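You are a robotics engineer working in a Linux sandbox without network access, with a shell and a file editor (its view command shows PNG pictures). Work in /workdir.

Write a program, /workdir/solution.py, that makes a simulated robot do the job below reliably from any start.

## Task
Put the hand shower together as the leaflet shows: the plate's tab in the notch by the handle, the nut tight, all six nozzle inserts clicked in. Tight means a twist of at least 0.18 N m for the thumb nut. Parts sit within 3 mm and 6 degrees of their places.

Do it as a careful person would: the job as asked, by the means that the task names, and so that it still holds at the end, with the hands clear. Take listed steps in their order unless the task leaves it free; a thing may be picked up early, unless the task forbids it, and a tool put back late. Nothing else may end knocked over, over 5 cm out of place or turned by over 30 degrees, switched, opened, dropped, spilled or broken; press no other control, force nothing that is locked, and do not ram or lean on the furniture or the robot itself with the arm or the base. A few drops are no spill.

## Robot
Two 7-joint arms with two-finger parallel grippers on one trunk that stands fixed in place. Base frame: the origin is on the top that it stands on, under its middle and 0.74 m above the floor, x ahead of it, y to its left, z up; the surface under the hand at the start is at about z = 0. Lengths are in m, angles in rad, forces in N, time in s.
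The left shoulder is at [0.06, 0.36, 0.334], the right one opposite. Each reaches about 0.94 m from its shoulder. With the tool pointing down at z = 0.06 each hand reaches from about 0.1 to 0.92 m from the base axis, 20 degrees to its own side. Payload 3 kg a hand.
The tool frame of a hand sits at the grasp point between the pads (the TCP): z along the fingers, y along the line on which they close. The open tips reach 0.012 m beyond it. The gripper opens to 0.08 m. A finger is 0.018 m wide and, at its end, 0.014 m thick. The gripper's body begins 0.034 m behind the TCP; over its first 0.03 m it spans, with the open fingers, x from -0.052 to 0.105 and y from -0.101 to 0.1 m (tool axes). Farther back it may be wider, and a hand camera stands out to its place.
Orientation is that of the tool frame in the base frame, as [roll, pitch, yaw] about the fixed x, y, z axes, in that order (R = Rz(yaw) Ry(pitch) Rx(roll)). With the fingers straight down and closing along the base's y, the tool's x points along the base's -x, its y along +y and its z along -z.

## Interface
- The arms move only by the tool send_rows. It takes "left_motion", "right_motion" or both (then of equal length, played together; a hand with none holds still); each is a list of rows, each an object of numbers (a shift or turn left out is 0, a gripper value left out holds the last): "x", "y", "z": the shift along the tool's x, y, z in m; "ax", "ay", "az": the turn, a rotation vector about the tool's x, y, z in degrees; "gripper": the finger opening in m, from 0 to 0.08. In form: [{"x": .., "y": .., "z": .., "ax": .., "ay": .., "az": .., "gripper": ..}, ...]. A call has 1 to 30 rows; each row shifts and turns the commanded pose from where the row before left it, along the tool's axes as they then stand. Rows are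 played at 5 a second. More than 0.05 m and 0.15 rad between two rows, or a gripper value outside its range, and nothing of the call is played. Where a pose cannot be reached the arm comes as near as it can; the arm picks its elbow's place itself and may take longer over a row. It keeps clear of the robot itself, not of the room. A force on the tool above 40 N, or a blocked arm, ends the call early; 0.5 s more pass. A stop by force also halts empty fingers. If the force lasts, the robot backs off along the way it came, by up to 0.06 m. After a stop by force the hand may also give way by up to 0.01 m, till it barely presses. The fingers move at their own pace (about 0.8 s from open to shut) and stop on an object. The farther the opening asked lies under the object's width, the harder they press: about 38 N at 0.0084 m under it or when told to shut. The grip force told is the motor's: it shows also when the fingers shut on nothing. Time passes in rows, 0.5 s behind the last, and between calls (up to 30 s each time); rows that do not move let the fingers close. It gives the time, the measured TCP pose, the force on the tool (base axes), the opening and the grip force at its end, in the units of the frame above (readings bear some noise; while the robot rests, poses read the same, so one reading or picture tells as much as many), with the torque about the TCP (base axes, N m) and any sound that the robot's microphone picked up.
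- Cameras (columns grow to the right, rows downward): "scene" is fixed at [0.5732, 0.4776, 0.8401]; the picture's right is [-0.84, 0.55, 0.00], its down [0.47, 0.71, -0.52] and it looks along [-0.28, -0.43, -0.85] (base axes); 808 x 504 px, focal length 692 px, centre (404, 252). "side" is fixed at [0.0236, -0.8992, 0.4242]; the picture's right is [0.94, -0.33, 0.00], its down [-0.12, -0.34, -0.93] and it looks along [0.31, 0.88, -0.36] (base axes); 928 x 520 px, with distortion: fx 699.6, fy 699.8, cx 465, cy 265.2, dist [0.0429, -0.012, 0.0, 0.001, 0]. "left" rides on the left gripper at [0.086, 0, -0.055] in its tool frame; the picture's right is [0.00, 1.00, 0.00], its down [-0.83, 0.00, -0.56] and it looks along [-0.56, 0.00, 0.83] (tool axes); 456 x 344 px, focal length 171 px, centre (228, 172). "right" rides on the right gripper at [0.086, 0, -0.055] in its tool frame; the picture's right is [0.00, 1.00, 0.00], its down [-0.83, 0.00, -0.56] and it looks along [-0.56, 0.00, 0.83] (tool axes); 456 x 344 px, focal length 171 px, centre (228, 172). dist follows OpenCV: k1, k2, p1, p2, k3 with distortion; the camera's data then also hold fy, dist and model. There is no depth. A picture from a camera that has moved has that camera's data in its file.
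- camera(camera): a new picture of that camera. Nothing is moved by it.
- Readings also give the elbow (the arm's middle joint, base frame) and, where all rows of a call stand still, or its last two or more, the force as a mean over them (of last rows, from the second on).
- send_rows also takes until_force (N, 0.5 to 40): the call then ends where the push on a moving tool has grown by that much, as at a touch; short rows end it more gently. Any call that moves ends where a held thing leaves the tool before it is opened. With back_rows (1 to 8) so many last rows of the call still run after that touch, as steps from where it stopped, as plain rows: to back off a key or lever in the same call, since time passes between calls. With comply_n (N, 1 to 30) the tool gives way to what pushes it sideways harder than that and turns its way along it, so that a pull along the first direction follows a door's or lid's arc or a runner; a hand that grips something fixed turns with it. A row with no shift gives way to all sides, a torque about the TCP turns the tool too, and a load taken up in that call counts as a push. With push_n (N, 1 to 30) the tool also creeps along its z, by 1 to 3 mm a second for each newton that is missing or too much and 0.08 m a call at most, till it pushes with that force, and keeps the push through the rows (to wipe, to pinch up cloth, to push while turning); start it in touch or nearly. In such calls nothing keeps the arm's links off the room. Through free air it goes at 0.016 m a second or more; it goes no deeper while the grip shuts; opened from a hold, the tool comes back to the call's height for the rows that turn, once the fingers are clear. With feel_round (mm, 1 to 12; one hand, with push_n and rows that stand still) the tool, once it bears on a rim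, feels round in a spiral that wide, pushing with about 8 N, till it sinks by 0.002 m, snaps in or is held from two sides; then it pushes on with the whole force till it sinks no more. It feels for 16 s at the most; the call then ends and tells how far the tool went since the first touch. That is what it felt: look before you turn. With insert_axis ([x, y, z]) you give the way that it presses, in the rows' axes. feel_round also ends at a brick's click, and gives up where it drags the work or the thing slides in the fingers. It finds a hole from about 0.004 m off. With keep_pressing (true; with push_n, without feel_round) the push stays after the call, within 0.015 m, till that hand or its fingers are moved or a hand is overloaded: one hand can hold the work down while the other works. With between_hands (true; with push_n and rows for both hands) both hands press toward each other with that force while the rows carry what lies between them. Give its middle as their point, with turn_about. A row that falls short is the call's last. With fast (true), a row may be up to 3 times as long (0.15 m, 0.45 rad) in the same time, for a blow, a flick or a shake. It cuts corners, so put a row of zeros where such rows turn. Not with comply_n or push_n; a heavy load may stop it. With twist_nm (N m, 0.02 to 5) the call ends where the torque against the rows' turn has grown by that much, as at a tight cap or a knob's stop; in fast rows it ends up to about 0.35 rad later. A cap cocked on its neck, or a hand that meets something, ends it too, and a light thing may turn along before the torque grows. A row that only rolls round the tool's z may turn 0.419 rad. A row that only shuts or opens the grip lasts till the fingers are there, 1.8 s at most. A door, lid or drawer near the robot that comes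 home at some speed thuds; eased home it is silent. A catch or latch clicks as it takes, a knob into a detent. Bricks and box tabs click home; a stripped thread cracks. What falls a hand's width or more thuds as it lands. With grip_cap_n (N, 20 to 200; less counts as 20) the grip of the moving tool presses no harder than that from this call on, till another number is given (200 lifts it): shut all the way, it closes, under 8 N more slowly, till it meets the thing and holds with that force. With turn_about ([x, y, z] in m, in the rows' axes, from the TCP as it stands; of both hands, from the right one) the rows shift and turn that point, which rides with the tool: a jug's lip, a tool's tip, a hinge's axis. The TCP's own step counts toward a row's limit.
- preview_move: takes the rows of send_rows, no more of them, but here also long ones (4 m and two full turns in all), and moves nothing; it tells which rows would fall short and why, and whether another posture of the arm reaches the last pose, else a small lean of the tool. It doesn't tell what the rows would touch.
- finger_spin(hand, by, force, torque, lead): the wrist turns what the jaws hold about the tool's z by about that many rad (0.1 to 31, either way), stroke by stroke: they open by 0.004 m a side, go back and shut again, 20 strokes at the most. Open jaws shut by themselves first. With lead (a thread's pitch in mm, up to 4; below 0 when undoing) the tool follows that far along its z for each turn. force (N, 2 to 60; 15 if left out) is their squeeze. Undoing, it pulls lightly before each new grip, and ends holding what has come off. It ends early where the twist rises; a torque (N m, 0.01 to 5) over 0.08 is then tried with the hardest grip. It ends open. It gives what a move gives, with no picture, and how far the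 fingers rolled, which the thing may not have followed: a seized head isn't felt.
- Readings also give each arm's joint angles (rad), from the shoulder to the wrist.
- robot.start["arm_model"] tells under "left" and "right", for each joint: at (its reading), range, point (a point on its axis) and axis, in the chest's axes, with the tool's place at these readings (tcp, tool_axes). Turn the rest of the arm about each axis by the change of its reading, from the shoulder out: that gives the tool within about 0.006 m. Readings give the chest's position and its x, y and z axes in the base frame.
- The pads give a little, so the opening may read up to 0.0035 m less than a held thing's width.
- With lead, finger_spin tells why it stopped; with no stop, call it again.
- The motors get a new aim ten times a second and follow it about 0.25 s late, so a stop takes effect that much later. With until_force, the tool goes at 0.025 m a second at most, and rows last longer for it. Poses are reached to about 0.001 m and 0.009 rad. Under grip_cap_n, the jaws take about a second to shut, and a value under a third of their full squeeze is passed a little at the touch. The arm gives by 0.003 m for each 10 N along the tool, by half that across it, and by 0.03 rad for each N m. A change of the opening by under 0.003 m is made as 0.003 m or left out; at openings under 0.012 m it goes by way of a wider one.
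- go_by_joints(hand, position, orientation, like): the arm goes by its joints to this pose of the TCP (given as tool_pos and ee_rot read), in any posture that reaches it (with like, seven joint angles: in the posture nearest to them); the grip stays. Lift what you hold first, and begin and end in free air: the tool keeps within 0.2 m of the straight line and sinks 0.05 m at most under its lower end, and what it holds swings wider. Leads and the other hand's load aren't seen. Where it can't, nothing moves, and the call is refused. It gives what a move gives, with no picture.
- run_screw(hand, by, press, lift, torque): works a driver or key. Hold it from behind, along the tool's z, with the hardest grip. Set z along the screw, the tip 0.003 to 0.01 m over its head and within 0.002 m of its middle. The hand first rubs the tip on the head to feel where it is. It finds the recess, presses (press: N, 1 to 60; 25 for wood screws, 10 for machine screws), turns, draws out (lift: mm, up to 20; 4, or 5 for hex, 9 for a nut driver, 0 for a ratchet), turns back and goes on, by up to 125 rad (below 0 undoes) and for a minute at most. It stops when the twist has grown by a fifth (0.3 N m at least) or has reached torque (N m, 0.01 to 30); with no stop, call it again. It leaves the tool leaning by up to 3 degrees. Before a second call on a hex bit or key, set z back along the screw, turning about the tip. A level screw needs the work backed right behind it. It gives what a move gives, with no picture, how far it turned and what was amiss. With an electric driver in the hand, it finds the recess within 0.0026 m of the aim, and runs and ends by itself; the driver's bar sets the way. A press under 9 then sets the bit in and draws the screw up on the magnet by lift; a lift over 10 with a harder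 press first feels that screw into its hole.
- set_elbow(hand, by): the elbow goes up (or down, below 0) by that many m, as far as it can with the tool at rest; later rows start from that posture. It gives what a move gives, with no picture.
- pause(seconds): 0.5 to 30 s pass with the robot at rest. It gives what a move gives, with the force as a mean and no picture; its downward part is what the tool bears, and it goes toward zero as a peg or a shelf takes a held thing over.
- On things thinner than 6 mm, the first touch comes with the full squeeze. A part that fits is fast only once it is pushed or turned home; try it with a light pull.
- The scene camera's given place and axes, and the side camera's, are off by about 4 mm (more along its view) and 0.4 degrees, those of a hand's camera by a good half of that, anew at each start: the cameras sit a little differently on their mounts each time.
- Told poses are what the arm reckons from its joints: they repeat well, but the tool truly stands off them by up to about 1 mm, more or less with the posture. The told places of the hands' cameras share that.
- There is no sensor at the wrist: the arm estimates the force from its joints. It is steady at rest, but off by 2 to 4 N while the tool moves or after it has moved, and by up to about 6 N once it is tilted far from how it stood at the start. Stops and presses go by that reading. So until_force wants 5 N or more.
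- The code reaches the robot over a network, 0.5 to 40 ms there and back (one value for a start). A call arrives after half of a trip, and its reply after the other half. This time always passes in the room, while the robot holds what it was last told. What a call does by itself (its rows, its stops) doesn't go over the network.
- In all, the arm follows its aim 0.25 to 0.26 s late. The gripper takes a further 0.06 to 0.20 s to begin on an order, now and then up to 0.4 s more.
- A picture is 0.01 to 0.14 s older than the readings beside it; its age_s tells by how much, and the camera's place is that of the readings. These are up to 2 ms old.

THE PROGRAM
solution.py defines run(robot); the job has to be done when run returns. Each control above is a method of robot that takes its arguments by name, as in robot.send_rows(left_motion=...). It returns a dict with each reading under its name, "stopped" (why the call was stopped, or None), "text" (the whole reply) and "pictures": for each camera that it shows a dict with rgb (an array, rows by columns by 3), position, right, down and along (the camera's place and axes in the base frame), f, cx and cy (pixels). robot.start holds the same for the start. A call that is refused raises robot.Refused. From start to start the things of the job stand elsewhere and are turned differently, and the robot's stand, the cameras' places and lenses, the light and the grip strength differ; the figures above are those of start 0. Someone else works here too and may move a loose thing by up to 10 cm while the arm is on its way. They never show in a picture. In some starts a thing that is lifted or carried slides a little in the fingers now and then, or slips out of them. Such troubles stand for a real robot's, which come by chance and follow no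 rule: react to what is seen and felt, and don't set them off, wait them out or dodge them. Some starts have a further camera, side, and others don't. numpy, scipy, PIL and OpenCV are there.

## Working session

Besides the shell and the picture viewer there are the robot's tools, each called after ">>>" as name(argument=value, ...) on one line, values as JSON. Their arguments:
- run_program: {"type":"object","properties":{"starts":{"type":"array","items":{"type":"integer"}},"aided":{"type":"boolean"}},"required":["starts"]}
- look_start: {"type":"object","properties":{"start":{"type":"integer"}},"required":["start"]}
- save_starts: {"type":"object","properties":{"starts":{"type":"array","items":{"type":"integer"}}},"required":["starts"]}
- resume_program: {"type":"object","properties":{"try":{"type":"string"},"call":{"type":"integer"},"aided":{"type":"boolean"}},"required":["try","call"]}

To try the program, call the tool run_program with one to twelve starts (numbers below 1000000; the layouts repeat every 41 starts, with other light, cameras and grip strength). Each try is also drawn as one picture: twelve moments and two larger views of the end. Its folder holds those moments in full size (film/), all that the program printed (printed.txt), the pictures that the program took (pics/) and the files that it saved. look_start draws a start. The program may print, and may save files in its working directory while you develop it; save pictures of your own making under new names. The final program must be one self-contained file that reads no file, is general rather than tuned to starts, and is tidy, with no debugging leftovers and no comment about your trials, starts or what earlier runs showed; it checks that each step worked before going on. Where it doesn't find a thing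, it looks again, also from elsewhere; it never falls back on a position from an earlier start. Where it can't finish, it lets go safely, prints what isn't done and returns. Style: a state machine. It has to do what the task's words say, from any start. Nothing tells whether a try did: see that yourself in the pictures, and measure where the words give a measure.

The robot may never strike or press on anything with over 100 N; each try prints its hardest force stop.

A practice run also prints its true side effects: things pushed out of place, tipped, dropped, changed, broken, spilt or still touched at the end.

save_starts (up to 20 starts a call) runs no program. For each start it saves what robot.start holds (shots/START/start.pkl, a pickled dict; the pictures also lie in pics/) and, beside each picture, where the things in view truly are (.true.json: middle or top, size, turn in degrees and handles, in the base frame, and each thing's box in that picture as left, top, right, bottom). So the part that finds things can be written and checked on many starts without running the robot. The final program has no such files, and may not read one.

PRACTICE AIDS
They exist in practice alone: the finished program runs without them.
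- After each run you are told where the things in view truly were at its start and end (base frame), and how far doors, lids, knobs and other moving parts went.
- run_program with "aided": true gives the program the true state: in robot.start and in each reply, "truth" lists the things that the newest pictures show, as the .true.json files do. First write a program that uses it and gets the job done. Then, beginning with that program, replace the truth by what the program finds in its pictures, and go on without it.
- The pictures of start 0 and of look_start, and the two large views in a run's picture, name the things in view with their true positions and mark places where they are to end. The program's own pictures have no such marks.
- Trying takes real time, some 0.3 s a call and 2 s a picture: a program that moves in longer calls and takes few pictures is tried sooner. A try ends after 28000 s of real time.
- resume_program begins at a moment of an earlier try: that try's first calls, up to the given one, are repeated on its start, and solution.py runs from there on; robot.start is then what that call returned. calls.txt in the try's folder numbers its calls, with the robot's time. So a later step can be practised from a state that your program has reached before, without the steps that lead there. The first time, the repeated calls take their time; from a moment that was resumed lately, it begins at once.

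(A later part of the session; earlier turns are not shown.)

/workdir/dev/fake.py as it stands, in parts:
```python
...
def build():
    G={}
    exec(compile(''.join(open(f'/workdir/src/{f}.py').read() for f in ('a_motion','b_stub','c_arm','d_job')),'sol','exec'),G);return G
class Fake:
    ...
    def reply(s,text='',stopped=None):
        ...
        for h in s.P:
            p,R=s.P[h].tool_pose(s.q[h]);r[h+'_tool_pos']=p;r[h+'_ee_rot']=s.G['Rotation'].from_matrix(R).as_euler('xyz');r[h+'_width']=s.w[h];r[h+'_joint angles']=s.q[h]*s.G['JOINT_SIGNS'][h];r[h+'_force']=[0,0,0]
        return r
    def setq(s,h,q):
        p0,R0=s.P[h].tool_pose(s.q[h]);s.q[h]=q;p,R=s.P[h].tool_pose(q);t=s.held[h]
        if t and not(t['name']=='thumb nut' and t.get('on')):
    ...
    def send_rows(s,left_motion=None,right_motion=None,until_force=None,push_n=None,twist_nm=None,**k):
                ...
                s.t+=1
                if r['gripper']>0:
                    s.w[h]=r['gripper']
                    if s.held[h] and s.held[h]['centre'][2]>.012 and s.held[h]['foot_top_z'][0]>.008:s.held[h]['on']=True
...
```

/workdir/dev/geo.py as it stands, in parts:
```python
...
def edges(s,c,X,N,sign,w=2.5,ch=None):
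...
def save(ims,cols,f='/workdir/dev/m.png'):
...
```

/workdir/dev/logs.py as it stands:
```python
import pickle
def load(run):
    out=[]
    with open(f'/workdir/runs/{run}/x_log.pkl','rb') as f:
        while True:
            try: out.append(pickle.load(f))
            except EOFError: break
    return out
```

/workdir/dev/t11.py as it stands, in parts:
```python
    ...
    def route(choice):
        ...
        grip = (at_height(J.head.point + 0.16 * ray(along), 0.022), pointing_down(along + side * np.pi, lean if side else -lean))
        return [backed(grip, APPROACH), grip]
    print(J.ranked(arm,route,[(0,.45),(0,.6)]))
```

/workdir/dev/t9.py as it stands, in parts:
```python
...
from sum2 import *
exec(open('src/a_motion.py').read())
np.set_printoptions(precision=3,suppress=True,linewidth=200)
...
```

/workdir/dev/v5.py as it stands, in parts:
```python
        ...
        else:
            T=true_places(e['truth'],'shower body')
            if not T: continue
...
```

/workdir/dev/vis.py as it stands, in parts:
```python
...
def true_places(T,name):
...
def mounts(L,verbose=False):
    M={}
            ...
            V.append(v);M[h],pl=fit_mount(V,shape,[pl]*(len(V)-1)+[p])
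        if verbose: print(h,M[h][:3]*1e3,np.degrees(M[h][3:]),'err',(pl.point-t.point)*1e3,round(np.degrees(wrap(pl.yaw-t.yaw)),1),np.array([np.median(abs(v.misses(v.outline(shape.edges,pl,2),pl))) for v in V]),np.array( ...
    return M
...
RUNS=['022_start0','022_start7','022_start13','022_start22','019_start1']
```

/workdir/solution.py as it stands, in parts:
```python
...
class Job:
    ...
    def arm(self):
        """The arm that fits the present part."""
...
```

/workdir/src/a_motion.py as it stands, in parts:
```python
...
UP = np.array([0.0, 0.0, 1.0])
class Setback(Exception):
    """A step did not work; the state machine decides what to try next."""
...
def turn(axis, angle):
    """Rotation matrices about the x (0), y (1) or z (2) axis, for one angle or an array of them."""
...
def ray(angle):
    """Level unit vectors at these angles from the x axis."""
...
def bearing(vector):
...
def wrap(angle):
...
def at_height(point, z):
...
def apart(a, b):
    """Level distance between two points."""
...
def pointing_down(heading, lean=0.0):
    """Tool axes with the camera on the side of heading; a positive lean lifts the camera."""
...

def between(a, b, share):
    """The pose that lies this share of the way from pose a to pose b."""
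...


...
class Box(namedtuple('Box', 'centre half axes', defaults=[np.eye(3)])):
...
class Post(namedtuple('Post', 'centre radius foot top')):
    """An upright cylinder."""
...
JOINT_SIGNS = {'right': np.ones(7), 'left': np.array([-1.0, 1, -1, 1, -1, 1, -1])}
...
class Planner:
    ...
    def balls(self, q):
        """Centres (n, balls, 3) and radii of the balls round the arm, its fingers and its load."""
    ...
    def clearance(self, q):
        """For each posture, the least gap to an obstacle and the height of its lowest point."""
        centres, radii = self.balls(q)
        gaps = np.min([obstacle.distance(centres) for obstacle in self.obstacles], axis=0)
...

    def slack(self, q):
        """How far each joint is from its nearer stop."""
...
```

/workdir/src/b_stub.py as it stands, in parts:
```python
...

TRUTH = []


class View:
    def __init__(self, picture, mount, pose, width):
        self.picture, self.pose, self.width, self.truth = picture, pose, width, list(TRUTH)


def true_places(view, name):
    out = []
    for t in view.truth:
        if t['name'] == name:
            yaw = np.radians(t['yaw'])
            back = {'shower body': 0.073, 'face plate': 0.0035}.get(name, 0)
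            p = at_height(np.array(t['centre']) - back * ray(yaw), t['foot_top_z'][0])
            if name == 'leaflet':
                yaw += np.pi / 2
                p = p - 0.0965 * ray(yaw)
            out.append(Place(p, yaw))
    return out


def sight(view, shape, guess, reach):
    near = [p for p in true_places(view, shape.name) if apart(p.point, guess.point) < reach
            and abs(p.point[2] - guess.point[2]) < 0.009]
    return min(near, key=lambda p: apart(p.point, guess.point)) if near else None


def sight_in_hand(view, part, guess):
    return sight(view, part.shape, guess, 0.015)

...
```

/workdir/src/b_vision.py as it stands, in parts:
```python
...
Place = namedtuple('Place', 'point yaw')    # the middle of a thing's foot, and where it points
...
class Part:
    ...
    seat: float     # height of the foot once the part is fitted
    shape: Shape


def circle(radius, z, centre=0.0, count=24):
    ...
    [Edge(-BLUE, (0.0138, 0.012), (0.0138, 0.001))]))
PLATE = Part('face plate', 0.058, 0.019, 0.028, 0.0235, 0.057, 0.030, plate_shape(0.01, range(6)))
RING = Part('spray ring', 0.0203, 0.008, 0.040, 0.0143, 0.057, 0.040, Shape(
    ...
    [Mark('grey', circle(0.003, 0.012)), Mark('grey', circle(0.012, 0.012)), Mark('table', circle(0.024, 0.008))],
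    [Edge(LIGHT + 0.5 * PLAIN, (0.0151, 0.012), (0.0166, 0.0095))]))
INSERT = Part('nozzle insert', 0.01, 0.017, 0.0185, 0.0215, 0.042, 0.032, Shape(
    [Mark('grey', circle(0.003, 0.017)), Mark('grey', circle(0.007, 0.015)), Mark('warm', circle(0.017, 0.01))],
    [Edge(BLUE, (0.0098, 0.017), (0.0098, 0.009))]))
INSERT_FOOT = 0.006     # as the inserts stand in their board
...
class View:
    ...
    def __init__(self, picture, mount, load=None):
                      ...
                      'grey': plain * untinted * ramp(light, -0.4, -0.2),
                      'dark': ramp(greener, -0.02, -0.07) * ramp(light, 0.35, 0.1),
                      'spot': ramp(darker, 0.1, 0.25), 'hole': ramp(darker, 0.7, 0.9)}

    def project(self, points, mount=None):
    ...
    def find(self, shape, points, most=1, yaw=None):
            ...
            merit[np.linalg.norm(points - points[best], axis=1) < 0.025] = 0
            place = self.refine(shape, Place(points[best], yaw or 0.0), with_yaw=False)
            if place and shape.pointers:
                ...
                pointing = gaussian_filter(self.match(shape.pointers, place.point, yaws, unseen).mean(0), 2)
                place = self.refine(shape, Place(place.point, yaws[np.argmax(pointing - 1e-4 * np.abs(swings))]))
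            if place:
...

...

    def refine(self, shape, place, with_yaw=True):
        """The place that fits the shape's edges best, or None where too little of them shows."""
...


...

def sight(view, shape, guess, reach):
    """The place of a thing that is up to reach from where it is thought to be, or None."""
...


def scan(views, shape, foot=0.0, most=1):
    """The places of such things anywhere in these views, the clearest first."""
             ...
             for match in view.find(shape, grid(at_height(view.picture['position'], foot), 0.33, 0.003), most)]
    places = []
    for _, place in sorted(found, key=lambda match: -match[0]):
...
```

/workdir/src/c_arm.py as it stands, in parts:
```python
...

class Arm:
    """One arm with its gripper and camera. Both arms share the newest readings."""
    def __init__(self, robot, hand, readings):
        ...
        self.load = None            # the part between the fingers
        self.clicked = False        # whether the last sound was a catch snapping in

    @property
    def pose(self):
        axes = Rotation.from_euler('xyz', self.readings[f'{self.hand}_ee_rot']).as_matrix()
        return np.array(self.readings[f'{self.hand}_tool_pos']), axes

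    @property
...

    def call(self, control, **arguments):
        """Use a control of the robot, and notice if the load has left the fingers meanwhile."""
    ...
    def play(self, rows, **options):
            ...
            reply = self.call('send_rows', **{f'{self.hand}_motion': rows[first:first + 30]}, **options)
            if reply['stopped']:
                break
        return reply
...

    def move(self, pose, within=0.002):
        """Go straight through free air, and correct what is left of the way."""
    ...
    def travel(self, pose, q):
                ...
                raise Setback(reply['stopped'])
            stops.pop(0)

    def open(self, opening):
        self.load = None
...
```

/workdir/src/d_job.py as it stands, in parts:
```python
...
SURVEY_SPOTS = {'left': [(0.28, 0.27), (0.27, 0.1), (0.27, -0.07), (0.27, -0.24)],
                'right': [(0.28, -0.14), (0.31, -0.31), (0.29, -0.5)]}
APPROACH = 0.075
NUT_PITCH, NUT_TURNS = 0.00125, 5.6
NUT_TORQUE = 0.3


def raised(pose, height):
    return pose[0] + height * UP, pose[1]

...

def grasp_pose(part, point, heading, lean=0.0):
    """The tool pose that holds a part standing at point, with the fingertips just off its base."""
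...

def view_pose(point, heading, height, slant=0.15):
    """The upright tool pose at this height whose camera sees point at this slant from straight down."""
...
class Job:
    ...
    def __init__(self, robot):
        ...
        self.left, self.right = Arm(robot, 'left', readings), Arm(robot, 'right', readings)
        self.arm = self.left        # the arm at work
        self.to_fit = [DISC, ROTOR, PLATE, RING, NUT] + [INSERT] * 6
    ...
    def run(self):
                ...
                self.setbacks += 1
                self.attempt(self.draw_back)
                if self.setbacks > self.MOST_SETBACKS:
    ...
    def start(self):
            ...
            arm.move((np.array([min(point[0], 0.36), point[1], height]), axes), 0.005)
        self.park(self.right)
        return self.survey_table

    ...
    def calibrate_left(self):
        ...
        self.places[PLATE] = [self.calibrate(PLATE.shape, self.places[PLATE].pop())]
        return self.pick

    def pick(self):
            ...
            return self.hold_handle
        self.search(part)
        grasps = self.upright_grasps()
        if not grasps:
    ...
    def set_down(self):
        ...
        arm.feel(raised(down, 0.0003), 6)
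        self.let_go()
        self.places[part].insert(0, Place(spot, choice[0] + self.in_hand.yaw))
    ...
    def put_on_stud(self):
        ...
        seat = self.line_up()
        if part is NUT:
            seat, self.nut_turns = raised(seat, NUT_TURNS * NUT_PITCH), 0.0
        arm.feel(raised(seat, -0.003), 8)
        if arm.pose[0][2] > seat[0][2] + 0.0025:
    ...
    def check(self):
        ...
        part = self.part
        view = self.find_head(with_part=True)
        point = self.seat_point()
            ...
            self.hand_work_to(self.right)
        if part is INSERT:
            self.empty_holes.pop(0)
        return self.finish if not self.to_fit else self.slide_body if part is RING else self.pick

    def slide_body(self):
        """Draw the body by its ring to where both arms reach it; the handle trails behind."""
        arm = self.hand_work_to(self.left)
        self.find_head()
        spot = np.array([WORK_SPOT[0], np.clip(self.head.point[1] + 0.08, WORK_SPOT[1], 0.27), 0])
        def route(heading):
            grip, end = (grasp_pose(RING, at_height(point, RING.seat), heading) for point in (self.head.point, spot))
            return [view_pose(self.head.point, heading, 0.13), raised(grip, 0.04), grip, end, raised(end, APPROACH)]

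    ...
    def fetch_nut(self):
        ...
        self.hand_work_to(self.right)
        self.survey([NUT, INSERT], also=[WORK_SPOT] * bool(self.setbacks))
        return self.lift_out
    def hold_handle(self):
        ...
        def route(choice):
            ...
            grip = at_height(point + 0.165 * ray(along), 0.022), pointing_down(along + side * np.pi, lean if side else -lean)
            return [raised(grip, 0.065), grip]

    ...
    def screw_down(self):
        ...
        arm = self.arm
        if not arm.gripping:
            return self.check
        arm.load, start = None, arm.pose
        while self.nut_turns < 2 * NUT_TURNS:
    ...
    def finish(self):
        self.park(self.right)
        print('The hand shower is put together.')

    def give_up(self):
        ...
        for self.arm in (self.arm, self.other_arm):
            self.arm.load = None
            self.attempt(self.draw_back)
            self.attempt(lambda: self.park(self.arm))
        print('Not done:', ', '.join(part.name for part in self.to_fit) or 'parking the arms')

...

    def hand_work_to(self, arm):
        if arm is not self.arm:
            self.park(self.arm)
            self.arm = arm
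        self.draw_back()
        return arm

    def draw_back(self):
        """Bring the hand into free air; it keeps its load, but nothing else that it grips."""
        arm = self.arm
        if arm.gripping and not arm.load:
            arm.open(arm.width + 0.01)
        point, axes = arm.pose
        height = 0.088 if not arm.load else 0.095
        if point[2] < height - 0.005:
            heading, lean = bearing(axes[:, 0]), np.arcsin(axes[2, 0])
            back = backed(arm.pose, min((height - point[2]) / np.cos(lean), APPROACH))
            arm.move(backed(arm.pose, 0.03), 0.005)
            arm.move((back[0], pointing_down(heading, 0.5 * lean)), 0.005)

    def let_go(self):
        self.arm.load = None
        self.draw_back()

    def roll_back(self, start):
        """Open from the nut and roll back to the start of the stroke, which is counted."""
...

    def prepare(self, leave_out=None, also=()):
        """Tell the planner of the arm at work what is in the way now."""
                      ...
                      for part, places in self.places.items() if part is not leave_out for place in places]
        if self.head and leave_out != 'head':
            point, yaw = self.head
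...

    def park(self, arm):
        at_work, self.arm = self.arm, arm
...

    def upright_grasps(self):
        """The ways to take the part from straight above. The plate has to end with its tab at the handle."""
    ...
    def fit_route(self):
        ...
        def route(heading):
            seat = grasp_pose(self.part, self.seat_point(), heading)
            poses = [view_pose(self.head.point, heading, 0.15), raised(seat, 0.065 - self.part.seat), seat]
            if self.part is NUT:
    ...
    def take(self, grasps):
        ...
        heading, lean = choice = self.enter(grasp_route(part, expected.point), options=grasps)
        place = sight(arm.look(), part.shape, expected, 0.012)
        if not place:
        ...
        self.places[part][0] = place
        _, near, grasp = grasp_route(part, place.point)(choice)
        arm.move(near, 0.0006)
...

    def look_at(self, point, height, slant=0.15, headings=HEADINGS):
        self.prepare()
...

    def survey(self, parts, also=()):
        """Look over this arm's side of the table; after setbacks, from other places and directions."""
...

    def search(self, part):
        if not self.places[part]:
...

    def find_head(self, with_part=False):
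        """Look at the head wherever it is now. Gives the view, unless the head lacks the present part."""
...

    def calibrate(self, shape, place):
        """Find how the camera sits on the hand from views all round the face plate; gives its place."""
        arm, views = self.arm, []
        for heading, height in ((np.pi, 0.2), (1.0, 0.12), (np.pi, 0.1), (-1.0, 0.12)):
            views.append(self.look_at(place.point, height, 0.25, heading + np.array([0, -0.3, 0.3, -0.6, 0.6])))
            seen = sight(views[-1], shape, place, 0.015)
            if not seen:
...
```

```bash
cd /workdir/dev; python3 - <<'EOF'
s=open('/workdir/src/b_vision.py').read()
old=s[s.index("    def refine(self"):s.index("def sight(")]
new='''    def fit(self, edges, place):
        """The place in space that fits these edges best, or None where too little of them shows."""
        scale = self.picture['f'] / np.linalg.norm(place.point - self.picture['position'])
        for window in (max(3, 0.008 * scale), 3, 2):
            outline, start = self.outline(edges, place, window), place
            if len(outline[0]) < 16:
                return None
            change = least_squares(lambda x: np.append(self.misses(outline, nudged(start, x)), 0.1 * x),
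                                   np.zeros(4), loss='soft_l1', f_scale=0.3).x
            place = nudged(start, change)
        return place

    def refine(self, edges, guess):
        """The same for a thing that is known to stand at the height of the guess."""
        place, camera = self.fit(edges, guess), self.picture['position']
        if place and abs(place.point[2] - guess.point[2]) < 0.12 * (camera[2] - guess.point[2]):
            sight_line = place.point - camera
            return Place(camera + sight_line * (guess.point[2] - camera[2]) / sight_line[2], place.yaw)
        return None


def nudged(place, change):
    """A place turned by so many degrees, and shifted by so many mm along x, y and z."""
    return Place(place.point + np.append(change[1:], 0)[:3] / 1000, place.yaw + np.radians(change[0]))


'''
s=s.replace(old,new)
s=s.replace("self.refine(shape, Place(points[best], yaw or 0.0), with_yaw=False)","self.refine([edge for edge in shape.edges if not edge.centre.any()], Place(points[best], yaw or 0.0))")
s=s.replace("self.refine(shape, Place(place.point, yaws","self.refine(shape.edges, Place(place.point, yaws")
open('/workdir/src/b_vision.py','w').write(s)
s=open('vis.py').read().replace("v.refine(shape,pl)","v.refine(shape.edges,pl)");open('vis.py','w').write(s)
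EOF
python3 v5.py; python3 v1.py | grep -v "^left\|^right" | sed 's/np.float64//g'
```

```text
MISSED 022_start0 11 rotor [1. 1.]
MISSED 022_start0 13 body None [0.91 0.91 1.   1.  ]
flow disc            6 mean [ 0.14  0.23  0.    1.   -0.15] sd [0.34 0.45 0.  ] max [0.6  0.94 0.  ] min score 0.98
body flow disc       5 mean [-0.34  0.2   0.14  0.92 -0.18] sd [0.69 0.44 0.22] max [1.29 0.92 0.48] min score 0.9
body None            9 mean [ 0.24  0.13  0.08  0.87 -0.16] sd [0.53 0.59 0.33] max [1.02 1.06 0.58] min score 0.85
rotor                6 mean [0.22 0.11 0.   0.95 0.07] sd [0.44 0.38 0.  ] max [0.92 0.81 0.  ] min score 0.75
body rotor           5 mean [ 0.03 -0.15  0.14  0.93 -0.16] sd [0.27 0.67 0.26] max [0.36 1.17 0.47] min score 0.91
face plate           5 mean [-0.23 -0.28  0.02  0.96  0.  ] sd [0.42 0.65 0.29] max [1.04 1.5  0.49] min score 0.96
body face plate      5 mean [ 0.12  0.03  0.94  0.72 -0.36] sd [0.3  0.61 1.21] max [0.57 1.07 3.22] min score 0.68
head                 44 mean [-0.11  0.16 -0.1   0.89 -0.04] sd [0.42 0.47 0.32] max [0.97 1.15 0.5 ] min score 0.73
spray ring           5 mean [ 0.42 -0.41  0.    1.    0.26] sd [0.52 0.55 0.  ] max [1.08 1.08 0.  ] min score 1.0
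thumb nut            6 mean [-0.73  0.2   0.    0.99 -0.23] sd [0.6  0.44 0.  ] max [1.57 0.93 0.  ] min score 0.98
nozzle insert        12 mean [0.13 0.24 0.   1.   0.14] sd [0.27 0.21 0.  ] max [0.86 0.48 0.  ] min score 0.99
head +inserts        23 mean [0.13 0.12 0.44 0.87 0.07] sd [0.39 0.47 0.3 ] max [1.17 0.87 0.98] min score 0.76
022_start0
    flow disc 1 [(4.1)] [] 1.1s
    rotor 0 [] [] 0.7s
    face plate 1 [(3.9)] [(-0.1)] 0.9s
    spray ring 1 [(3.8)] [] 1.1s
    body 1 [(4.9)] [(0.0)] 1.0s
    leaflet (array([ 3.13, 14.41,  0.  ]), -2) 0.5s
    thumb nut 1 [(0.4)] [] 1.1s
    nozzle insert 6 [(0.9), (1.0), (0.6), (0.8), (0.5), (1.0)] [] 1.1s
022_start7
    flow disc 1 [(1.5)] [] 1.1s
    rotor 1 [(2.3)] [] 0.7s
    face plate 1 [(2.8)] [(0.0)] 1.0s
    spray ring 1 [(3.1)] [] 1.0s
    body 1 [(2.4)] [(0.1)] 0.8s
    leaflet (array([-8.56, 14.37,  0.  ]), -5) 0.5s
    thumb nut 1 [(1.0)] [] 1.1s
    nozzle insert 6 [(0.9), (1.0), (0.3), (0.3), (0.3), (0.1)] [] 1.3s
022_start13
    flow disc 1 [(0.4)] [] 1.1s
    rotor 0 [] [] 0.7s
    face plate 1 [(1.9)] [(0.1)] 1.0s
    spray ring 1 [(1.1)] [] 1.1s
    body 1 [(0.6)] [(-0.1)] 0.9s
    leaflet (array([-11.63,   5.95,   0.  ]), 0) 0.5s
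    thumb nut 1 [(1.0)] [] 1.1s
    nozzle insert 6 [(0.7), (0.9), (0.4), (0.4), (0.2), (0.2)] [] 1.2s
022_start22
    flow disc 1 [(5.0)] [] 1.1s
    rotor 1 [(6.4)] [] 0.7s
    face plate 1 [(2.5)] [(0.3)] 1.0s
    spray ring 1 [(3.3)] [] 1.0s
    body 0 [] [] 0.9s
    leaflet (array([-7.44,  5.43,  0.  ]), 1) 0.5s
    thumb nut 1 [(376.0)] [] 1.1s
    nozzle insert 6 [(1.1), (1.2), (1.0), (0.9), (0.6), (0.9)] [] 1.1s
019_start1
    flow disc 1 [(5.4)] [] 1.1s
    rotor 1 [(7.7)] [] 0.7s
    face plate 1 [(5.2)] [(-0.5)] 1.0s
    spray ring 1 [(4.3)] [] 1.2s
    body 1 [(4.7)] [(-0.3)] 0.8s
    leaflet (array([-10.63,  -6.05,   0.  ]), -3) 0.5s
    thumb nut 1 [(1.6)] [] 1.1s
    nozzle insert 6 [(2.8), (3.0), (2.2), (2.4), (1.9), (1.9)] [] 1.2s
```

```bash
cd /workdir/dev; python3 - <<'EOF'
s=open('/workdir/src/b_vision.py').read()
old=s[s.index("    def fit(self"):s.index("def sight(")]
new='''    def refine(self, edges, place):
        """The place that fits these edges best, or None where too little of them shows."""
        scale = self.picture['f'] / np.linalg.norm(place.point - self.picture['position'])
        for window in (max(3, 0.008 * scale), 3, 2.5):
            outline, start = self.outline(edges, place, window), place
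            if len(outline[0]) < 12:
                return None
            change = least_squares(lambda x: np.append(self.misses(outline, nudged(start, x)), 0.1 * x),
                                   np.zeros(3), loss='soft_l1', f_scale=0.15 * window).x
            place = nudged(start, change)
        return place


def nudged(place, change):
    """A place shifted by so many mm along x and y, and turned by so many degrees."""
    return Place(place.point + (change[0] / 1000, change[1] / 1000, 0), place.yaw + np.radians(change[2]))


'''
s=s.replace(old,new)
s=s.replace("(0.0151, 0.012), (0.0166, 0.0095)","(0.0151, 0.0115), (0.0166, 0.009)")
open('/workdir/src/b_vision.py','w').write(s)
EOF
python3 v5.py; python3 v1.py | grep -E " 0 \[|376" | sed 's/np.float64//g'
cat > v8.py <<'EOF'
from vis import *
L=logs.load(RUNS[3]);M=mounts(L)
for e in L[:3]:
    v=View(e['pic'],np.zeros(6));T=true_places(e['truth'],'shower body')
    if not T: continue
    t=T[0];sh=BODY_SHAPE
    g=grid(t.point,.02,.003);sc=v.match(sh.marks,g);m=sc.min(0)+sc.mean(0);b=np.argmax(m);print(sc[:,b],(g[b]-t.point)*1e3)
    p=v.refine(sh.edges[:1],Place(g[b],t.yaw));print(p and ((p.point-t.point)*1e3,v.match([*sh.marks,*sh.pointers],*p)))
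V=[View(e['pic'],M['right']) for e in L if e['stack'][0]=='survey' and e['hand']=='right'][:3]
for v in V: print([(round(s,2),p.point) for s,p in v.find(NUT.shape,grid(at_height(v.picture['position'],0),.33,.003),3)],v.picture['position'])
print(true_places(L[2]['truth'],'thumb nut'))
save([v.picture['rgb'] for v in V],3)
EOF
python3 v8.py
```

```text
no plate right 22
no plate right 23
no plate right 24
no plate right 25
flow disc            6 mean [ 0.09  0.21  0.    1.   -0.15] sd [0.32 0.44 0.  ] max [0.6  0.93 0.  ] min score 0.98
body flow disc       5 mean [-0.43  0.19  0.1   0.92 -0.2 ] sd [0.72 0.46 0.24] max [1.45 0.95 0.4 ] min score 0.9
body None            10 mean [ 0.19  0.14  0.09  0.87 -0.16] sd [0.48 0.57 0.29] max [0.94 1.07 0.56] min score 0.85
rotor                7 mean [0.26 0.16 0.   0.96 0.09] sd [0.46 0.36 0.  ] max [0.93 0.83 0.  ] min score 0.74
body rotor           5 mean [-0.04 -0.16  0.13  0.93 -0.14] sd [0.26 0.66 0.25] max [0.42 1.18 0.42] min score 0.91
face plate           5 mean [-0.27 -0.27  0.03  0.96  0.  ] sd [0.43 0.66 0.29] max [1.08 1.51 0.49] min score 0.96
body face plate      5 mean [-0.17  0.05  0.92  0.73 -0.14] sd [0.24 0.62 1.3 ] max [0.45 1.06 3.44] min score 0.68
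head                 44 mean [-0.02  0.16 -0.1   0.88 -0.01] sd [0.72 0.47 0.32] max [3.93 1.15 0.49] min score 0.68
spray ring           5 mean [ 0.36 -0.46  0.    1.    0.28] sd [0.52 0.53 0.  ] max [0.96 1.1  0.  ] min score 1.0
thumb nut            6 mean [-0.44  0.15  0.    0.99 -0.12] sd [0.7 0.5 0. ] max [1.33 0.99 0.  ] min score 0.98
nozzle insert        12 mean [0.04 0.21 0.   1.   0.11] sd [0.26 0.23 0.  ] max [0.73 0.51 0.  ] min score 0.99
head +inserts        23 mean [0.15 0.12 0.45 0.87 0.06] sd [0.4  0.47 0.3 ] max [1.21 0.88 0.99] min score 0.75
    thumb nut 1 [(376.8)] [] 1.2s
[0.4 0.5 0.4] [-17.  13.   0.]
None
[1.   0.85 0.91] [-2.  1.  0.]
(array([-3.38,  1.83,  0.  ]), array([1.  , 0.84, 1.  , 0.6 ], dtype=float32))
[0.64 0.64 0.87] [ 1. -2.  0.]
(array([-4.47,  1.32,  0.  ]), array([0.68, 0.63, 0.4 , 1.  ], dtype=float32))
[(np.float32(0.67), array([0.25, 0.01, 0.  ])), (np.float32(0.63), array([ 0.22, -0.05,  0.  ])), (np.float32(0.6), array([ 0.24, -0.02,  0.  ]))] [ 0.28 -0.29  0.27]
[] [ 0.28 -0.41  0.27]
[] [ 0.13 -0.52  0.28]
[Place(point=array([ 0.19, -0.37,  0.  ]), yaw=np.float64(-1.2740903539558606))]
```

View /workdir/dev/m.png

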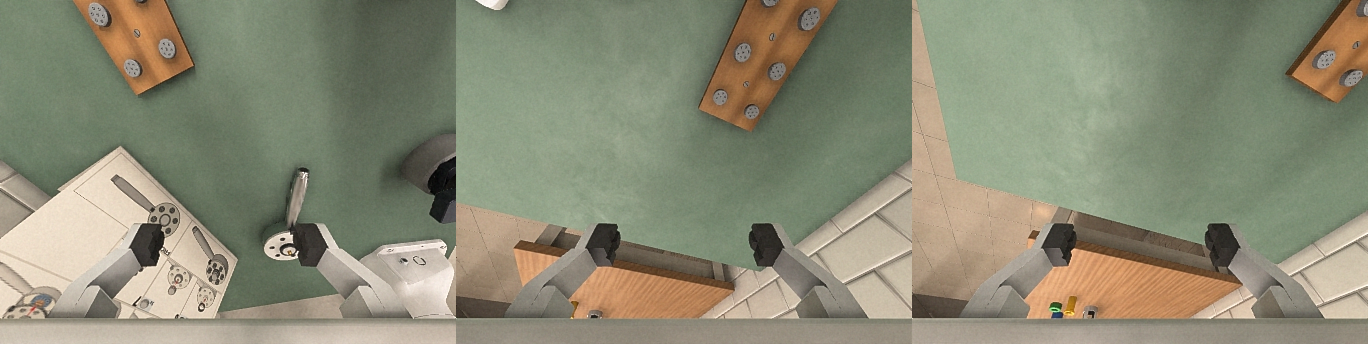

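```bash
cd /workdir; python3 - <<'EOF'
def sub(s,a,b):
    assert s.count(a)==1,(s.count(a),a)
    return s.replace(a,b)
def cut(s,a,b,new):
    i=s.index(a);j=s.index(b,i);return s[:i]+new+s[j:]
s=open('src/b_vision.py').read()
s=s.replace("'other'","'not table'")
s=sub(s,"self.looks = {'table': (1 - plain) * untinted, 'not table': 1 - (1 - plain) * untinted,","self.looks = {'table': (1 - plain) * untinted, 'spot': ramp(darker, 0.1, 0.25),")
s=sub(s,"""ramp(light, 0.35, 0.1),
                      'spot': ramp(darker, 0.1, 0.25), 'hole': ramp(darker, 0.7, 0.9)}
""","""ramp(light, 0.35, 0.1)}
        self.looks.update({f'not {name}': 1 - self.looks[name] for name in ('table', 'warm')})
""")
s=sub(s,"    shape: Shape\n","    shape: Shape\n    fitted: list = None     # its marks once it is fitted, where the shape's first won't do\n")
s=sub(s,"plate_shape(0.01, range(6)))","plate_shape(0.01, range(6)),\n             plate_shape(0.01, range(6)).pointers)")
s=sub(s,"(0.0166, 0.009))]))","(0.0166, 0.009))]), [Mark('not warm', circle(0.002, 0.008))])")
s=sub(s,"(0.0098, 0.009))]))","(0.0098, 0.009))]), [Mark('spot', circle(0.008, 0.016))])")
s=cut(s,"def scan(","    places = []",'''def scan(views, shape, foot=0.0, most=1, keep_off=()):
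    """The places of such things anywhere in these views, the clearest first."""
    found = []
    for view in views:
        points = grid(at_height(view.picture['position'], foot), 0.33, 0.003)
        for obstacle in keep_off:
            points = points[obstacle.distance(points) > 0.02]
        found += view.find(shape, points, most)
''')
open('src/b_vision.py','w').write(s)

s=open('src/a_motion.py').read()
s=sub(s,"def between(",'''def heading_and_lean(axes):
    return bearing(axes[:, 0]), np.arcsin(axes[2, 0])


def between(''')
open('src/a_motion.py','w').write(s)

s=open('src/c_arm.py').read()
s=sub(s,"        self.clicked = False ","        self.entry_lean = 0.0       # how the hand leant before it came down to its work\n        self.clicked = False ")
s=sub(s,"    def call(self, control",'''    @property
    def is_down(self):
        return self.pose[0][2] < 0.08

    def call(self, control''')
s=cut(s,"    def move(self","            if reply['stopped']:\n                raise",'''    def move(self, pose, within=0.002, by_way_of=()):
        """Go straight through free air, and correct what is left of the way."""
        for way in ([*by_way_of, pose], [pose], [pose]):
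            reply = self.play(self.rows_to(way))
''')
s=sub(s,"            stops.pop(0)\n","            stops.pop(0)\n        self.entry_lean = heading_and_lean(pose[1])[1]\n")
s=sub(s,"    def open(self, opening):",'''    def draw_back(self):
        """Bring the hand into free air. It keeps its load, but nothing else that it grips."""
        if self.gripping and not self.load:
            self.open(self.width + 0.01)
        if self.is_down:
            heading, lean = heading_and_lean(self.pose[1])
            distance = min((0.09 - self.pose[0][2]) / np.cos(lean), APPROACH)
            self.move((backed(self.pose, distance)[0], pointing_down(heading, self.entry_lean)), 0.005,
                      by_way_of=[backed(self.pose, 0.4 * distance)])

    def let_go(self):
        self.load = None
        self.draw_back()

    def open(self, opening):''')
s=sub(s,"class Arm:",'''APPROACH = 0.075


class Arm:''')
open('src/c_arm.py','w').write(s)

s=open('src/d_job.py').read()
pos=s[s.index("def raised("):s.index("def grasp_pose(")]
s=s.replace(pos,"")
a=open('src/a_motion.py').read();a=sub(a,"def between(",pos+"def between(");open('src/a_motion.py','w').write(a)
s=sub(s,"APPROACH = 0.075\n","")
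s=sub(s,"NUT_TORQUE = 0.3\n","NUT_TORQUE = 0.3\n\n# How the load sits in the hand: its foot in the tool frame, its yaw from the heading, the hand's lean.\nHold = namedtuple('Hold', 'point yaw lean')\n")
s=sub(s,"[(0.28, -0.14), (0.31, -0.31), (0.29, -0.5)]","[(0.33, 0.2), (0.29, 0.03), (0.28, -0.14), (0.31, -0.31), (0.29, -0.5)]")
s=sub(s,"self.arm = self.left        # the arm at work","self.arm = self.right       # the arm at work")
s=sub(s,"        self.park(self.right)\n        return self.survey_table","        self.hand_work_to(self.left)\n        return self.survey_table")
s=s.replace("self.attempt(self.draw_back)","self.attempt(self.arm.draw_back)").replace("self.let_go()","arm.let_go()")
s=sub(s,"        self.search(part)\n        grasps = self.upright_grasps()","        if part is INSERT:\n            self.hand_work_to(self.right)\n        self.search(part)\n        grasps = self.upright_grasps()")
s=cut(s,"        view = self.find_head(with_part=True)","            return self.pick","""        view = self.find_head(self.head_shape(with_part=True))
        if view.match(part.fitted or part.shape.marks[:1], self.seat_point(), self.head.yaw, 0.9).min() < 0.65:
""")
s=sub(s,"        if part is NUT:\n            self.hand_work_to(self.right)\n","")
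s=sub(s,"self.survey([NUT, INSERT], also=[WORK_SPOT] * bool(self.setbacks))","self.survey([NUT, INSERT])")
s=sub(s,"return [raised(grip, 0.065), grip]","return [backed(grip, APPROACH), grip]")
s=sub(s,"        if not arm.gripping:\n            return self.check\n        arm.load, start","        if not arm.is_down:\n            return self.put_on_stud\n        arm.load, start")
s=cut(s,"        if not arm.gripping:\n            return self.check\n        arm.play([{}] * 8","        arm.let_go()","""        if not arm.is_down:
            return self.put_in_hole
        arm.play([{}] * 8, push_n=25)
        if not arm.clicked or arm.pose[0][2] > INSERT.seat + INSERT.hold + 0.002:
            raise Setback('the insert did not click')
""")
s=sub(s,"        self.park(self.right)\n        print(","        self.park()\n        print(")
s=cut(s,"            self.arm.load = None\n            self.attempt(","        print('Not done","            self.attempt(self.arm.let_go)\n            self.attempt(self.park)\n")
s=cut(s,"    def hand_work_to(","    def roll_back(",'''    def hand_work_to(self, arm):
        if arm is not self.arm:
            self.park()
            self.arm = arm
        arm.draw_back()
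        return arm

''')
s=cut(s,"    def park(","    def upright_grasps(",'''    def park(self):
        self.prepare()
        self.enter(lambda heading: [(PARKING[self.arm.hand], pointing_down(heading))], HEADINGS)

''')
s=cut(s,"        if self.head and leave_out != 'head':","        centres, radii","        if leave_out != 'head':\n            obstacles += self.body_solids()\n")
s=sub(s,"    def prepare(",'''    def body_solids(self):
        if not self.head:
            return []
        point, yaw = self.head
        return [Post(point, 0.056, 0, 0.035 if PLATE in self.to_fit else 0.05), Post(point, 0.017, 0, 0.06),
                Box(at_height(point + 0.13 * ray(yaw), 0.016), (0.075, 0.014, 0.016), turn(2, yaw))]

    def prepare(''')
s=cut(s,"        place = sight(arm.look(), part.shape, expected, 0.012)","        _, near, grasp","""        place = sight(arm.look(), part.shape, expected, 0.025)
        if not place:
            self.places[part] = []
            raise Setback(f'the {part.name} is no longer there')
        self.places[part][0] = place
        if apart(place.point, expected.point) > 0.012:
            raise Setback(f'the {part.name} has moved')
""")
s=sub(s,"            poses = [view_pose(self.head.point, heading, 0.15), raised(seat, 0.065 - self.part.seat), seat]","            look = view_pose(self.head.point, heading, *((0.18, 0.1) if self.part is PLATE else (0.15, 0.15)))\n            poses = [look, raised(seat, 0.065 - self.part.seat), seat]")
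s=sub(s,"def view_pose(point, heading, height, slant=0.15):","def view_pose(point, heading, height, slant):")
s=sub(s,"view_pose(self.head.point, heading, 0.13), raised","view_pose(self.head.point, heading, 0.14, 0.2), raised")
s=sub(s,"def look_at(self, point, height, slant=0.15, headings=HEADINGS):","def look_at(self, point, height, slant, headings=HEADINGS):")
s=cut(s,"    def survey(","    def search(",'''    def survey(self, parts=(), spots=None):
        """Look over this arm's side of the table; after setbacks, from other places and directions."""
        views, spread = [], min(self.setbacks, 3)
        for spot in spots or SURVEY_SPOTS[self.arm.hand]:
            spot = at_height(spot[:2] + spread * self.random.uniform(-0.025, 0.025, 2), 0)
            across = np.pi / 2 + spread * self.random.uniform(-0.3, 0.3) + np.array([0, np.pi, 0.4, np.pi - 0.4])
            try:
                views.append(self.look_at(spot, 0.22, 0.1 if self.arm.load is PLATE else 0.4, across))
            except OutOfReach:
                continue
        for part in parts:
            self.places[part] = scan(views, part.shape, INSERT_FOOT * (part is INSERT), self.to_fit.count(part),
                                     keep_off=self.body_solids())
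        return views

''')
s=cut(s,"    def find_head(","    def calibrate(",'''    def find_head(self, *other_shapes):
        """Look at the head from close by, after a search if it is not where it was; gives the view."""
        shapes = [*other_shapes, self.head_shape()]
        nearby = [self.head.point + (0, y, 0) for y in (-0.09, 0, 0.09)]
        for spots in (None, nearby, SURVEY_SPOTS[self.arm.hand]):
            if spots:
                views = self.survey(spots=spots)
                self.head = next((place for shape in shapes for place in scan(views, shape)), self.head)
            view = self.look_at(self.head.point, *((0.18, 0.1) if self.arm.load is PLATE else (0.14, 0.2)))
            for shape in shapes:
                head = sight(view, shape, self.head, 0.015)
                if head:
                    self.head = head
                    return view
        raise Setback('the shower head is not in sight')

''')
s=sub(s,"((np.pi, 0.2), (1.0, 0.12)","((np.pi, 0.25), (1.0, 0.12)")
s=sub(s,"seen = sight(views[-1], shape, place, 0.015)","seen = sight(views[-1], shape, place, 0.02)")
open('src/d_job.py','w').write(s)

# truth stand-in for offline planning tests
open('src/b_stub.py','w').write('''
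TRUTH = []
class View:
    def __init__(self, picture, mount, load=None):
        self.truth, self.mount = list(TRUTH), mount
    def match(self, marks, point, yaw, unseen):
        return np.array([float(any(apart(p.point, point) < .004 and abs(p.point[2] - point[2]) < .009 for n in NAMES.values() for p in true_places(self, n) if n != 'shower body'))])
NAMES = {id(p.shape): p.name for p in (DISC, ROTOR, PLATE, RING, NUT, INSERT)}
def true_places(view, name):
    out = []
    for t in view.truth:
        if t['name'] == name:
            yaw = np.radians(t['yaw'])
            back = {'shower body': 0.073, 'face plate': 0.0035}.get(name, 0)
            p = at_height(np.array(t['centre']) - back * ray(yaw), t['foot_top_z'][0])
            if name == 'leaflet':
                yaw += np.pi / 2
                p = p - 0.0965 * ray(yaw)
            out.append(Place(p, yaw))
    return out
def sight(view, shape, guess, reach):
    near = [p for p in true_places(view, NAMES.get(id(shape), 'shower body')) if apart(p.point, guess.point) < reach and abs(p.point[2] - guess.point[2]) < 0.009]
    return min(near, key=lambda p: apart(p.point, guess.point)) if near else None
def scan(views, shape, foot=0.0, most=1, keep_off=()):
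    return [p for v in views[:1] for p in true_places(v, NAMES.get(id(shape), 'shower body')) if p.point[2] < 0.01][:most]
def find_leaflet(views):
    return true_places(views[0], 'leaflet')[0]
def fit_mount(views, shape, places):
    return np.zeros(6), places[-1]
''')
s=open('dev/fake.py').read()
s=s.replace("('a_motion','b_stub','c_arm','d_job')","('a_motion','b_vision','b_stub','c_arm','d_job')")
s=s.replace("r[h+'_force']=[0,0,0]","r[h+'_force']=[0,0,0];r[h+'_finger_force']=30*s.shut[h]").replace("s.t=0;","s.t=0;s.shut=dict(left=0,right=0);s.hist=[];")
s=s.replace("                s.t+=1\n                if r['gripper']>0:","                s.t+=1;s.shut[h]=r['gripper']==0\n                if r['gripper']>0:")
s=s.replace("s.q[h]=q;p,R","s.q[h]=q;s.hist.append((h,q));p,R")
open('dev/fake.py','w').write(s)
EOF
cd dev; export OMP_NUM_THREADS=1; (python3 fake.py $(seq 0 2 40) > /tmp/f0 & python3 fake.py $(seq 1 2 39) > /tmp/f1; wait); cat /tmp/f0 /tmp/f1 | sort -n | sed "s/'The hand shower is put together.'/OK/" | cut -c1-420
```

```text
0 cpu 11 sim 625 calls 298 pics 55 [OK]
1 cpu 10 sim 586 calls 285 pics 54 [OK]
2 cpu 11 sim 596 calls 287 pics 54 [OK]
3 cpu 9 sim 585 calls 283 pics 54 [OK]
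4 cpu 9 sim 586 calls 281 pics 54 [OK]
5 cpu 12 sim 609 calls 294 pics 55 [OK]
6 cpu 10 sim 598 calls 291 pics 54 [OK]
7 cpu 11 sim 598 calls 290 pics 54 [OK]
8 cpu 10 sim 575 calls 278 pics 54 [OK]
9 cpu 15 sim 627 calls 304 pics 55 [OK]
10 cpu 11 sim 617 calls 301 pics 55 [OK]
11 cpu 10 sim 592 calls 287 pics 54 [OK]
12 cpu 9 sim 581 calls 281 pics 54 [OK]
13 cpu 14 sim 666 calls 324 pics 56 [OK]
14 cpu 11 sim 629 calls 306 pics 55 [OK]
15 cpu 10 sim 592 calls 284 pics 54 [OK]
16 cpu 10 sim 591 calls 288 pics 54 [OK]
17 cpu 10 sim 590 calls 287 pics 54 [OK]
18 cpu 9 sim 583 calls 281 pics 54 ['the right arm fell short', OK]
19 cpu 11 sim 620 calls 300 pics 55 [OK]
20 cpu 11 sim 650 calls 315 pics 59 ['set_down: the left arm fell short', OK]
21 cpu 9 sim 609 calls 295 pics 54 [OK]
22 cpu 9 sim 592 calls 284 pics 54 [OK]
23 cpu 10 sim 590 calls 285 pics 54 [OK]
24 cpu 11 sim 613 calls 295 pics 55 [OK]
25 cpu 10 sim 599 calls 292 pics 54 [OK]
26 cpu 9 sim 593 calls 285 pics 54 [OK]
27 cpu 9 sim 599 calls 286 pics 54 [OK]
28 cpu 10 sim 600 calls 291 pics 54 [OK]
29 cpu 9 sim 581 calls 278 pics 54 [OK]
30 cpu 10 sim 623 calls 296 pics 55 [OK]
31 cpu 9 sim 586 calls 286 pics 54 [OK]
32 cpu 11 sim 612 calls 297 pics 55 [OK]
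33 cpu 8 sim 579 calls 282 pics 54 [OK]
34 cpu 10 sim 606 calls 294 pics 54 [OK]
35 cpu 10 sim 603 calls 291 pics 54 [OK]
36 cpu 9 sim 587 calls 280 pics 54 [OK]
37 cpu 10 sim 596 calls 287 pics 54 [OK]
38 cpu 14 sim 635 calls 309 pics 55 [OK]
39 cpu 12 sim 612 calls 296 pics 55 [OK]
40 cpu 12 sim 641 calls 309 pics 55 [OK]
```

```bash
cd /workdir; cat > src/z_dev.py <<'EOF'


# ---- development hooks
import pickle, time, inspect, traceback, builtins
np.set_printoptions(precision=4, suppress=True, linewidth=200)
COUNT = [0]
HOVER_LOOK = True


def log(*a):
    with open('x_dev.txt', 'a') as f:
        builtins.print(*a, file=f)


def print(*a):
    log('>>', *a)
    if 'fitted' not in str(a[0]):
        builtins.print(*a)


def install(robot):
    real_camera = robot.camera

    def look(self):
        reply = real_camera(camera=self.hand)
        picture = reply['pictures'][self.hand]
        stack = [f.function for f in inspect.stack()[1:6] if f.function not in ('look_at', 'see_head')]
        e = dict(n=COUNT[0], hand=self.hand, pic=picture, pose=self.pose, width=self.width, stack=stack, q=self.q,
                 truth=reply.get('truth'), load=self.load and self.load.name, t=self.readings['t'], in_hand=JOB.in_hand and tuple(JOB.in_hand),
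                 part=JOB.to_fit[0].name if JOB.to_fit else None, left=len(JOB.to_fit), mount=self.mount, head=JOB.head and tuple(JOB.head), empty=list(JOB.empty_holes))
        with open('x_log.pkl', 'ab') as f:
            pickle.dump(e, f)
        log(f'      look {COUNT[0]} {stack[:2]} t={self.readings["t"]}')
        COUNT[0] += 1
        if self.load and reply.get('truth'):
            p, R = self.pose
            near = [t for t in reply['truth'] if t['name'] == self.load.name and t['centre'][2] > 0.045 and apart(t['centre'], p) < .02]
            for t in near:
                foot = np.array(t['centre']) - self.load.height / 2 * UP - (self.load is PLATE) * .0035 * ray(np.radians(t['yaw']))
                d = ((foot - p) @ R - JOB.in_hand.point) * 1e3
                dy = np.degrees(wrap(np.radians(t['yaw']) - heading_and_lean(R)[0] - JOB.in_hand.yaw)) * (self.load is PLATE)
                log('      SLID' if max(abs(d).max(), abs(dy), t['tilt']) > 1.8 else '      in hand', self.load.name, d.round(1), 'tilt', t['tilt'], 'dyaw', round(dy, 1), 'w', self.width)
        return View(picture, self.mount, self.load)
    Arm.look = look
    real_call = Arm.call

    def call(self, control, **arguments):
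        before = self.readings.get('text')
        try:
            return real_call(self, control, **arguments)
        except OutOfReach as e:
            log('      refused', control, str(e)[:50], self.hand, 'from', self.q.round(2), 'to', (np.array(arguments.get('like', 0)) * JOINT_SIGNS[self.hand]).round(2), self.pose[0], np.round(arguments.get('position', 0), 3), 'load', self.load and self.load.name)
            raise
        finally:
            text = self.readings.get('text') or ''
            if self.planner.obstacles:
                centres, radii = self.planner.balls(self.q[None])
                gaps = [(o.distance(centres) - radii).min() for o in self.planner.obstacles[:9]]
                if min(gaps) < 0.012 or self.planner.slack(self.q[None]).min() < -0.1:
                    log('      close', self.hand, control, int(np.argmin(gaps)), round(min(gaps), 3), self.q.round(2))
            if text is not before:
                notes = [l for l in text.split('\n') if l and not l.startswith(('left_', 'right_', 'chest', 't:', 'left joints', 'right joints'))]
                special = {k: v for k, v in arguments.items() if k in ('until_force', 'push_n', 'feel_round')}
                if notes or special:
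                    log('      note', self.hand, control, special, self.readings['t'], self.pose[0], self.readings[self.hand + '_force'], 'w', self.width, [n[:230] for n in notes])
    Arm.call = call
    real_line_up = Job.line_up

    def line_up(self):
        seat = real_line_up(self)
        log('      seat', seat[0])
        if HOVER_LOOK:
            self.arm.look()
        return seat
    Job.line_up = line_up
    for name in ('start survey_table calibrate_left pick lift_out set_down put_on_stud check slide_body calibrate_right fetch_nut '
                 'hold_handle screw_down put_in_hole press_home grip_again finish give_up').split():
        def wrap_state(f, name=name):
            def g(self):
                log(f'== {name} {self.to_fit[0].name if self.to_fit else ""} t={self.left.readings["t"]} cpu={time.process_time():.0f} turns={self.nut_turns:.2f}')
                return f(self)
            g.__name__ = name
            return g
        if hasattr(Job, name):
            setattr(Job, name, wrap_state(getattr(Job, name)))


def run(robot):
    global JOB
    if not hasattr(Job, 'installed'):
        install(robot)
        Job.installed = True
    JOB = Job(robot)
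    JOB.run()
EOF
cat > dev/mk.sh <<'EOF'
#!/bin/bash
# mk.sh dev|final [extra]
cd /workdir/src
case $1 in
 dev) cat a_motion.py b_vision.py c_arm.py d_job.py z_dev.py $2 > ../solution.py;;
 final) cat a_motion.py b_vision.py c_arm.py d_job.py > ../solution.py;;
esac
python3 -m py_compile ../solution.py
EOF
dev/mk.sh dev
```

```text
(no output)
```

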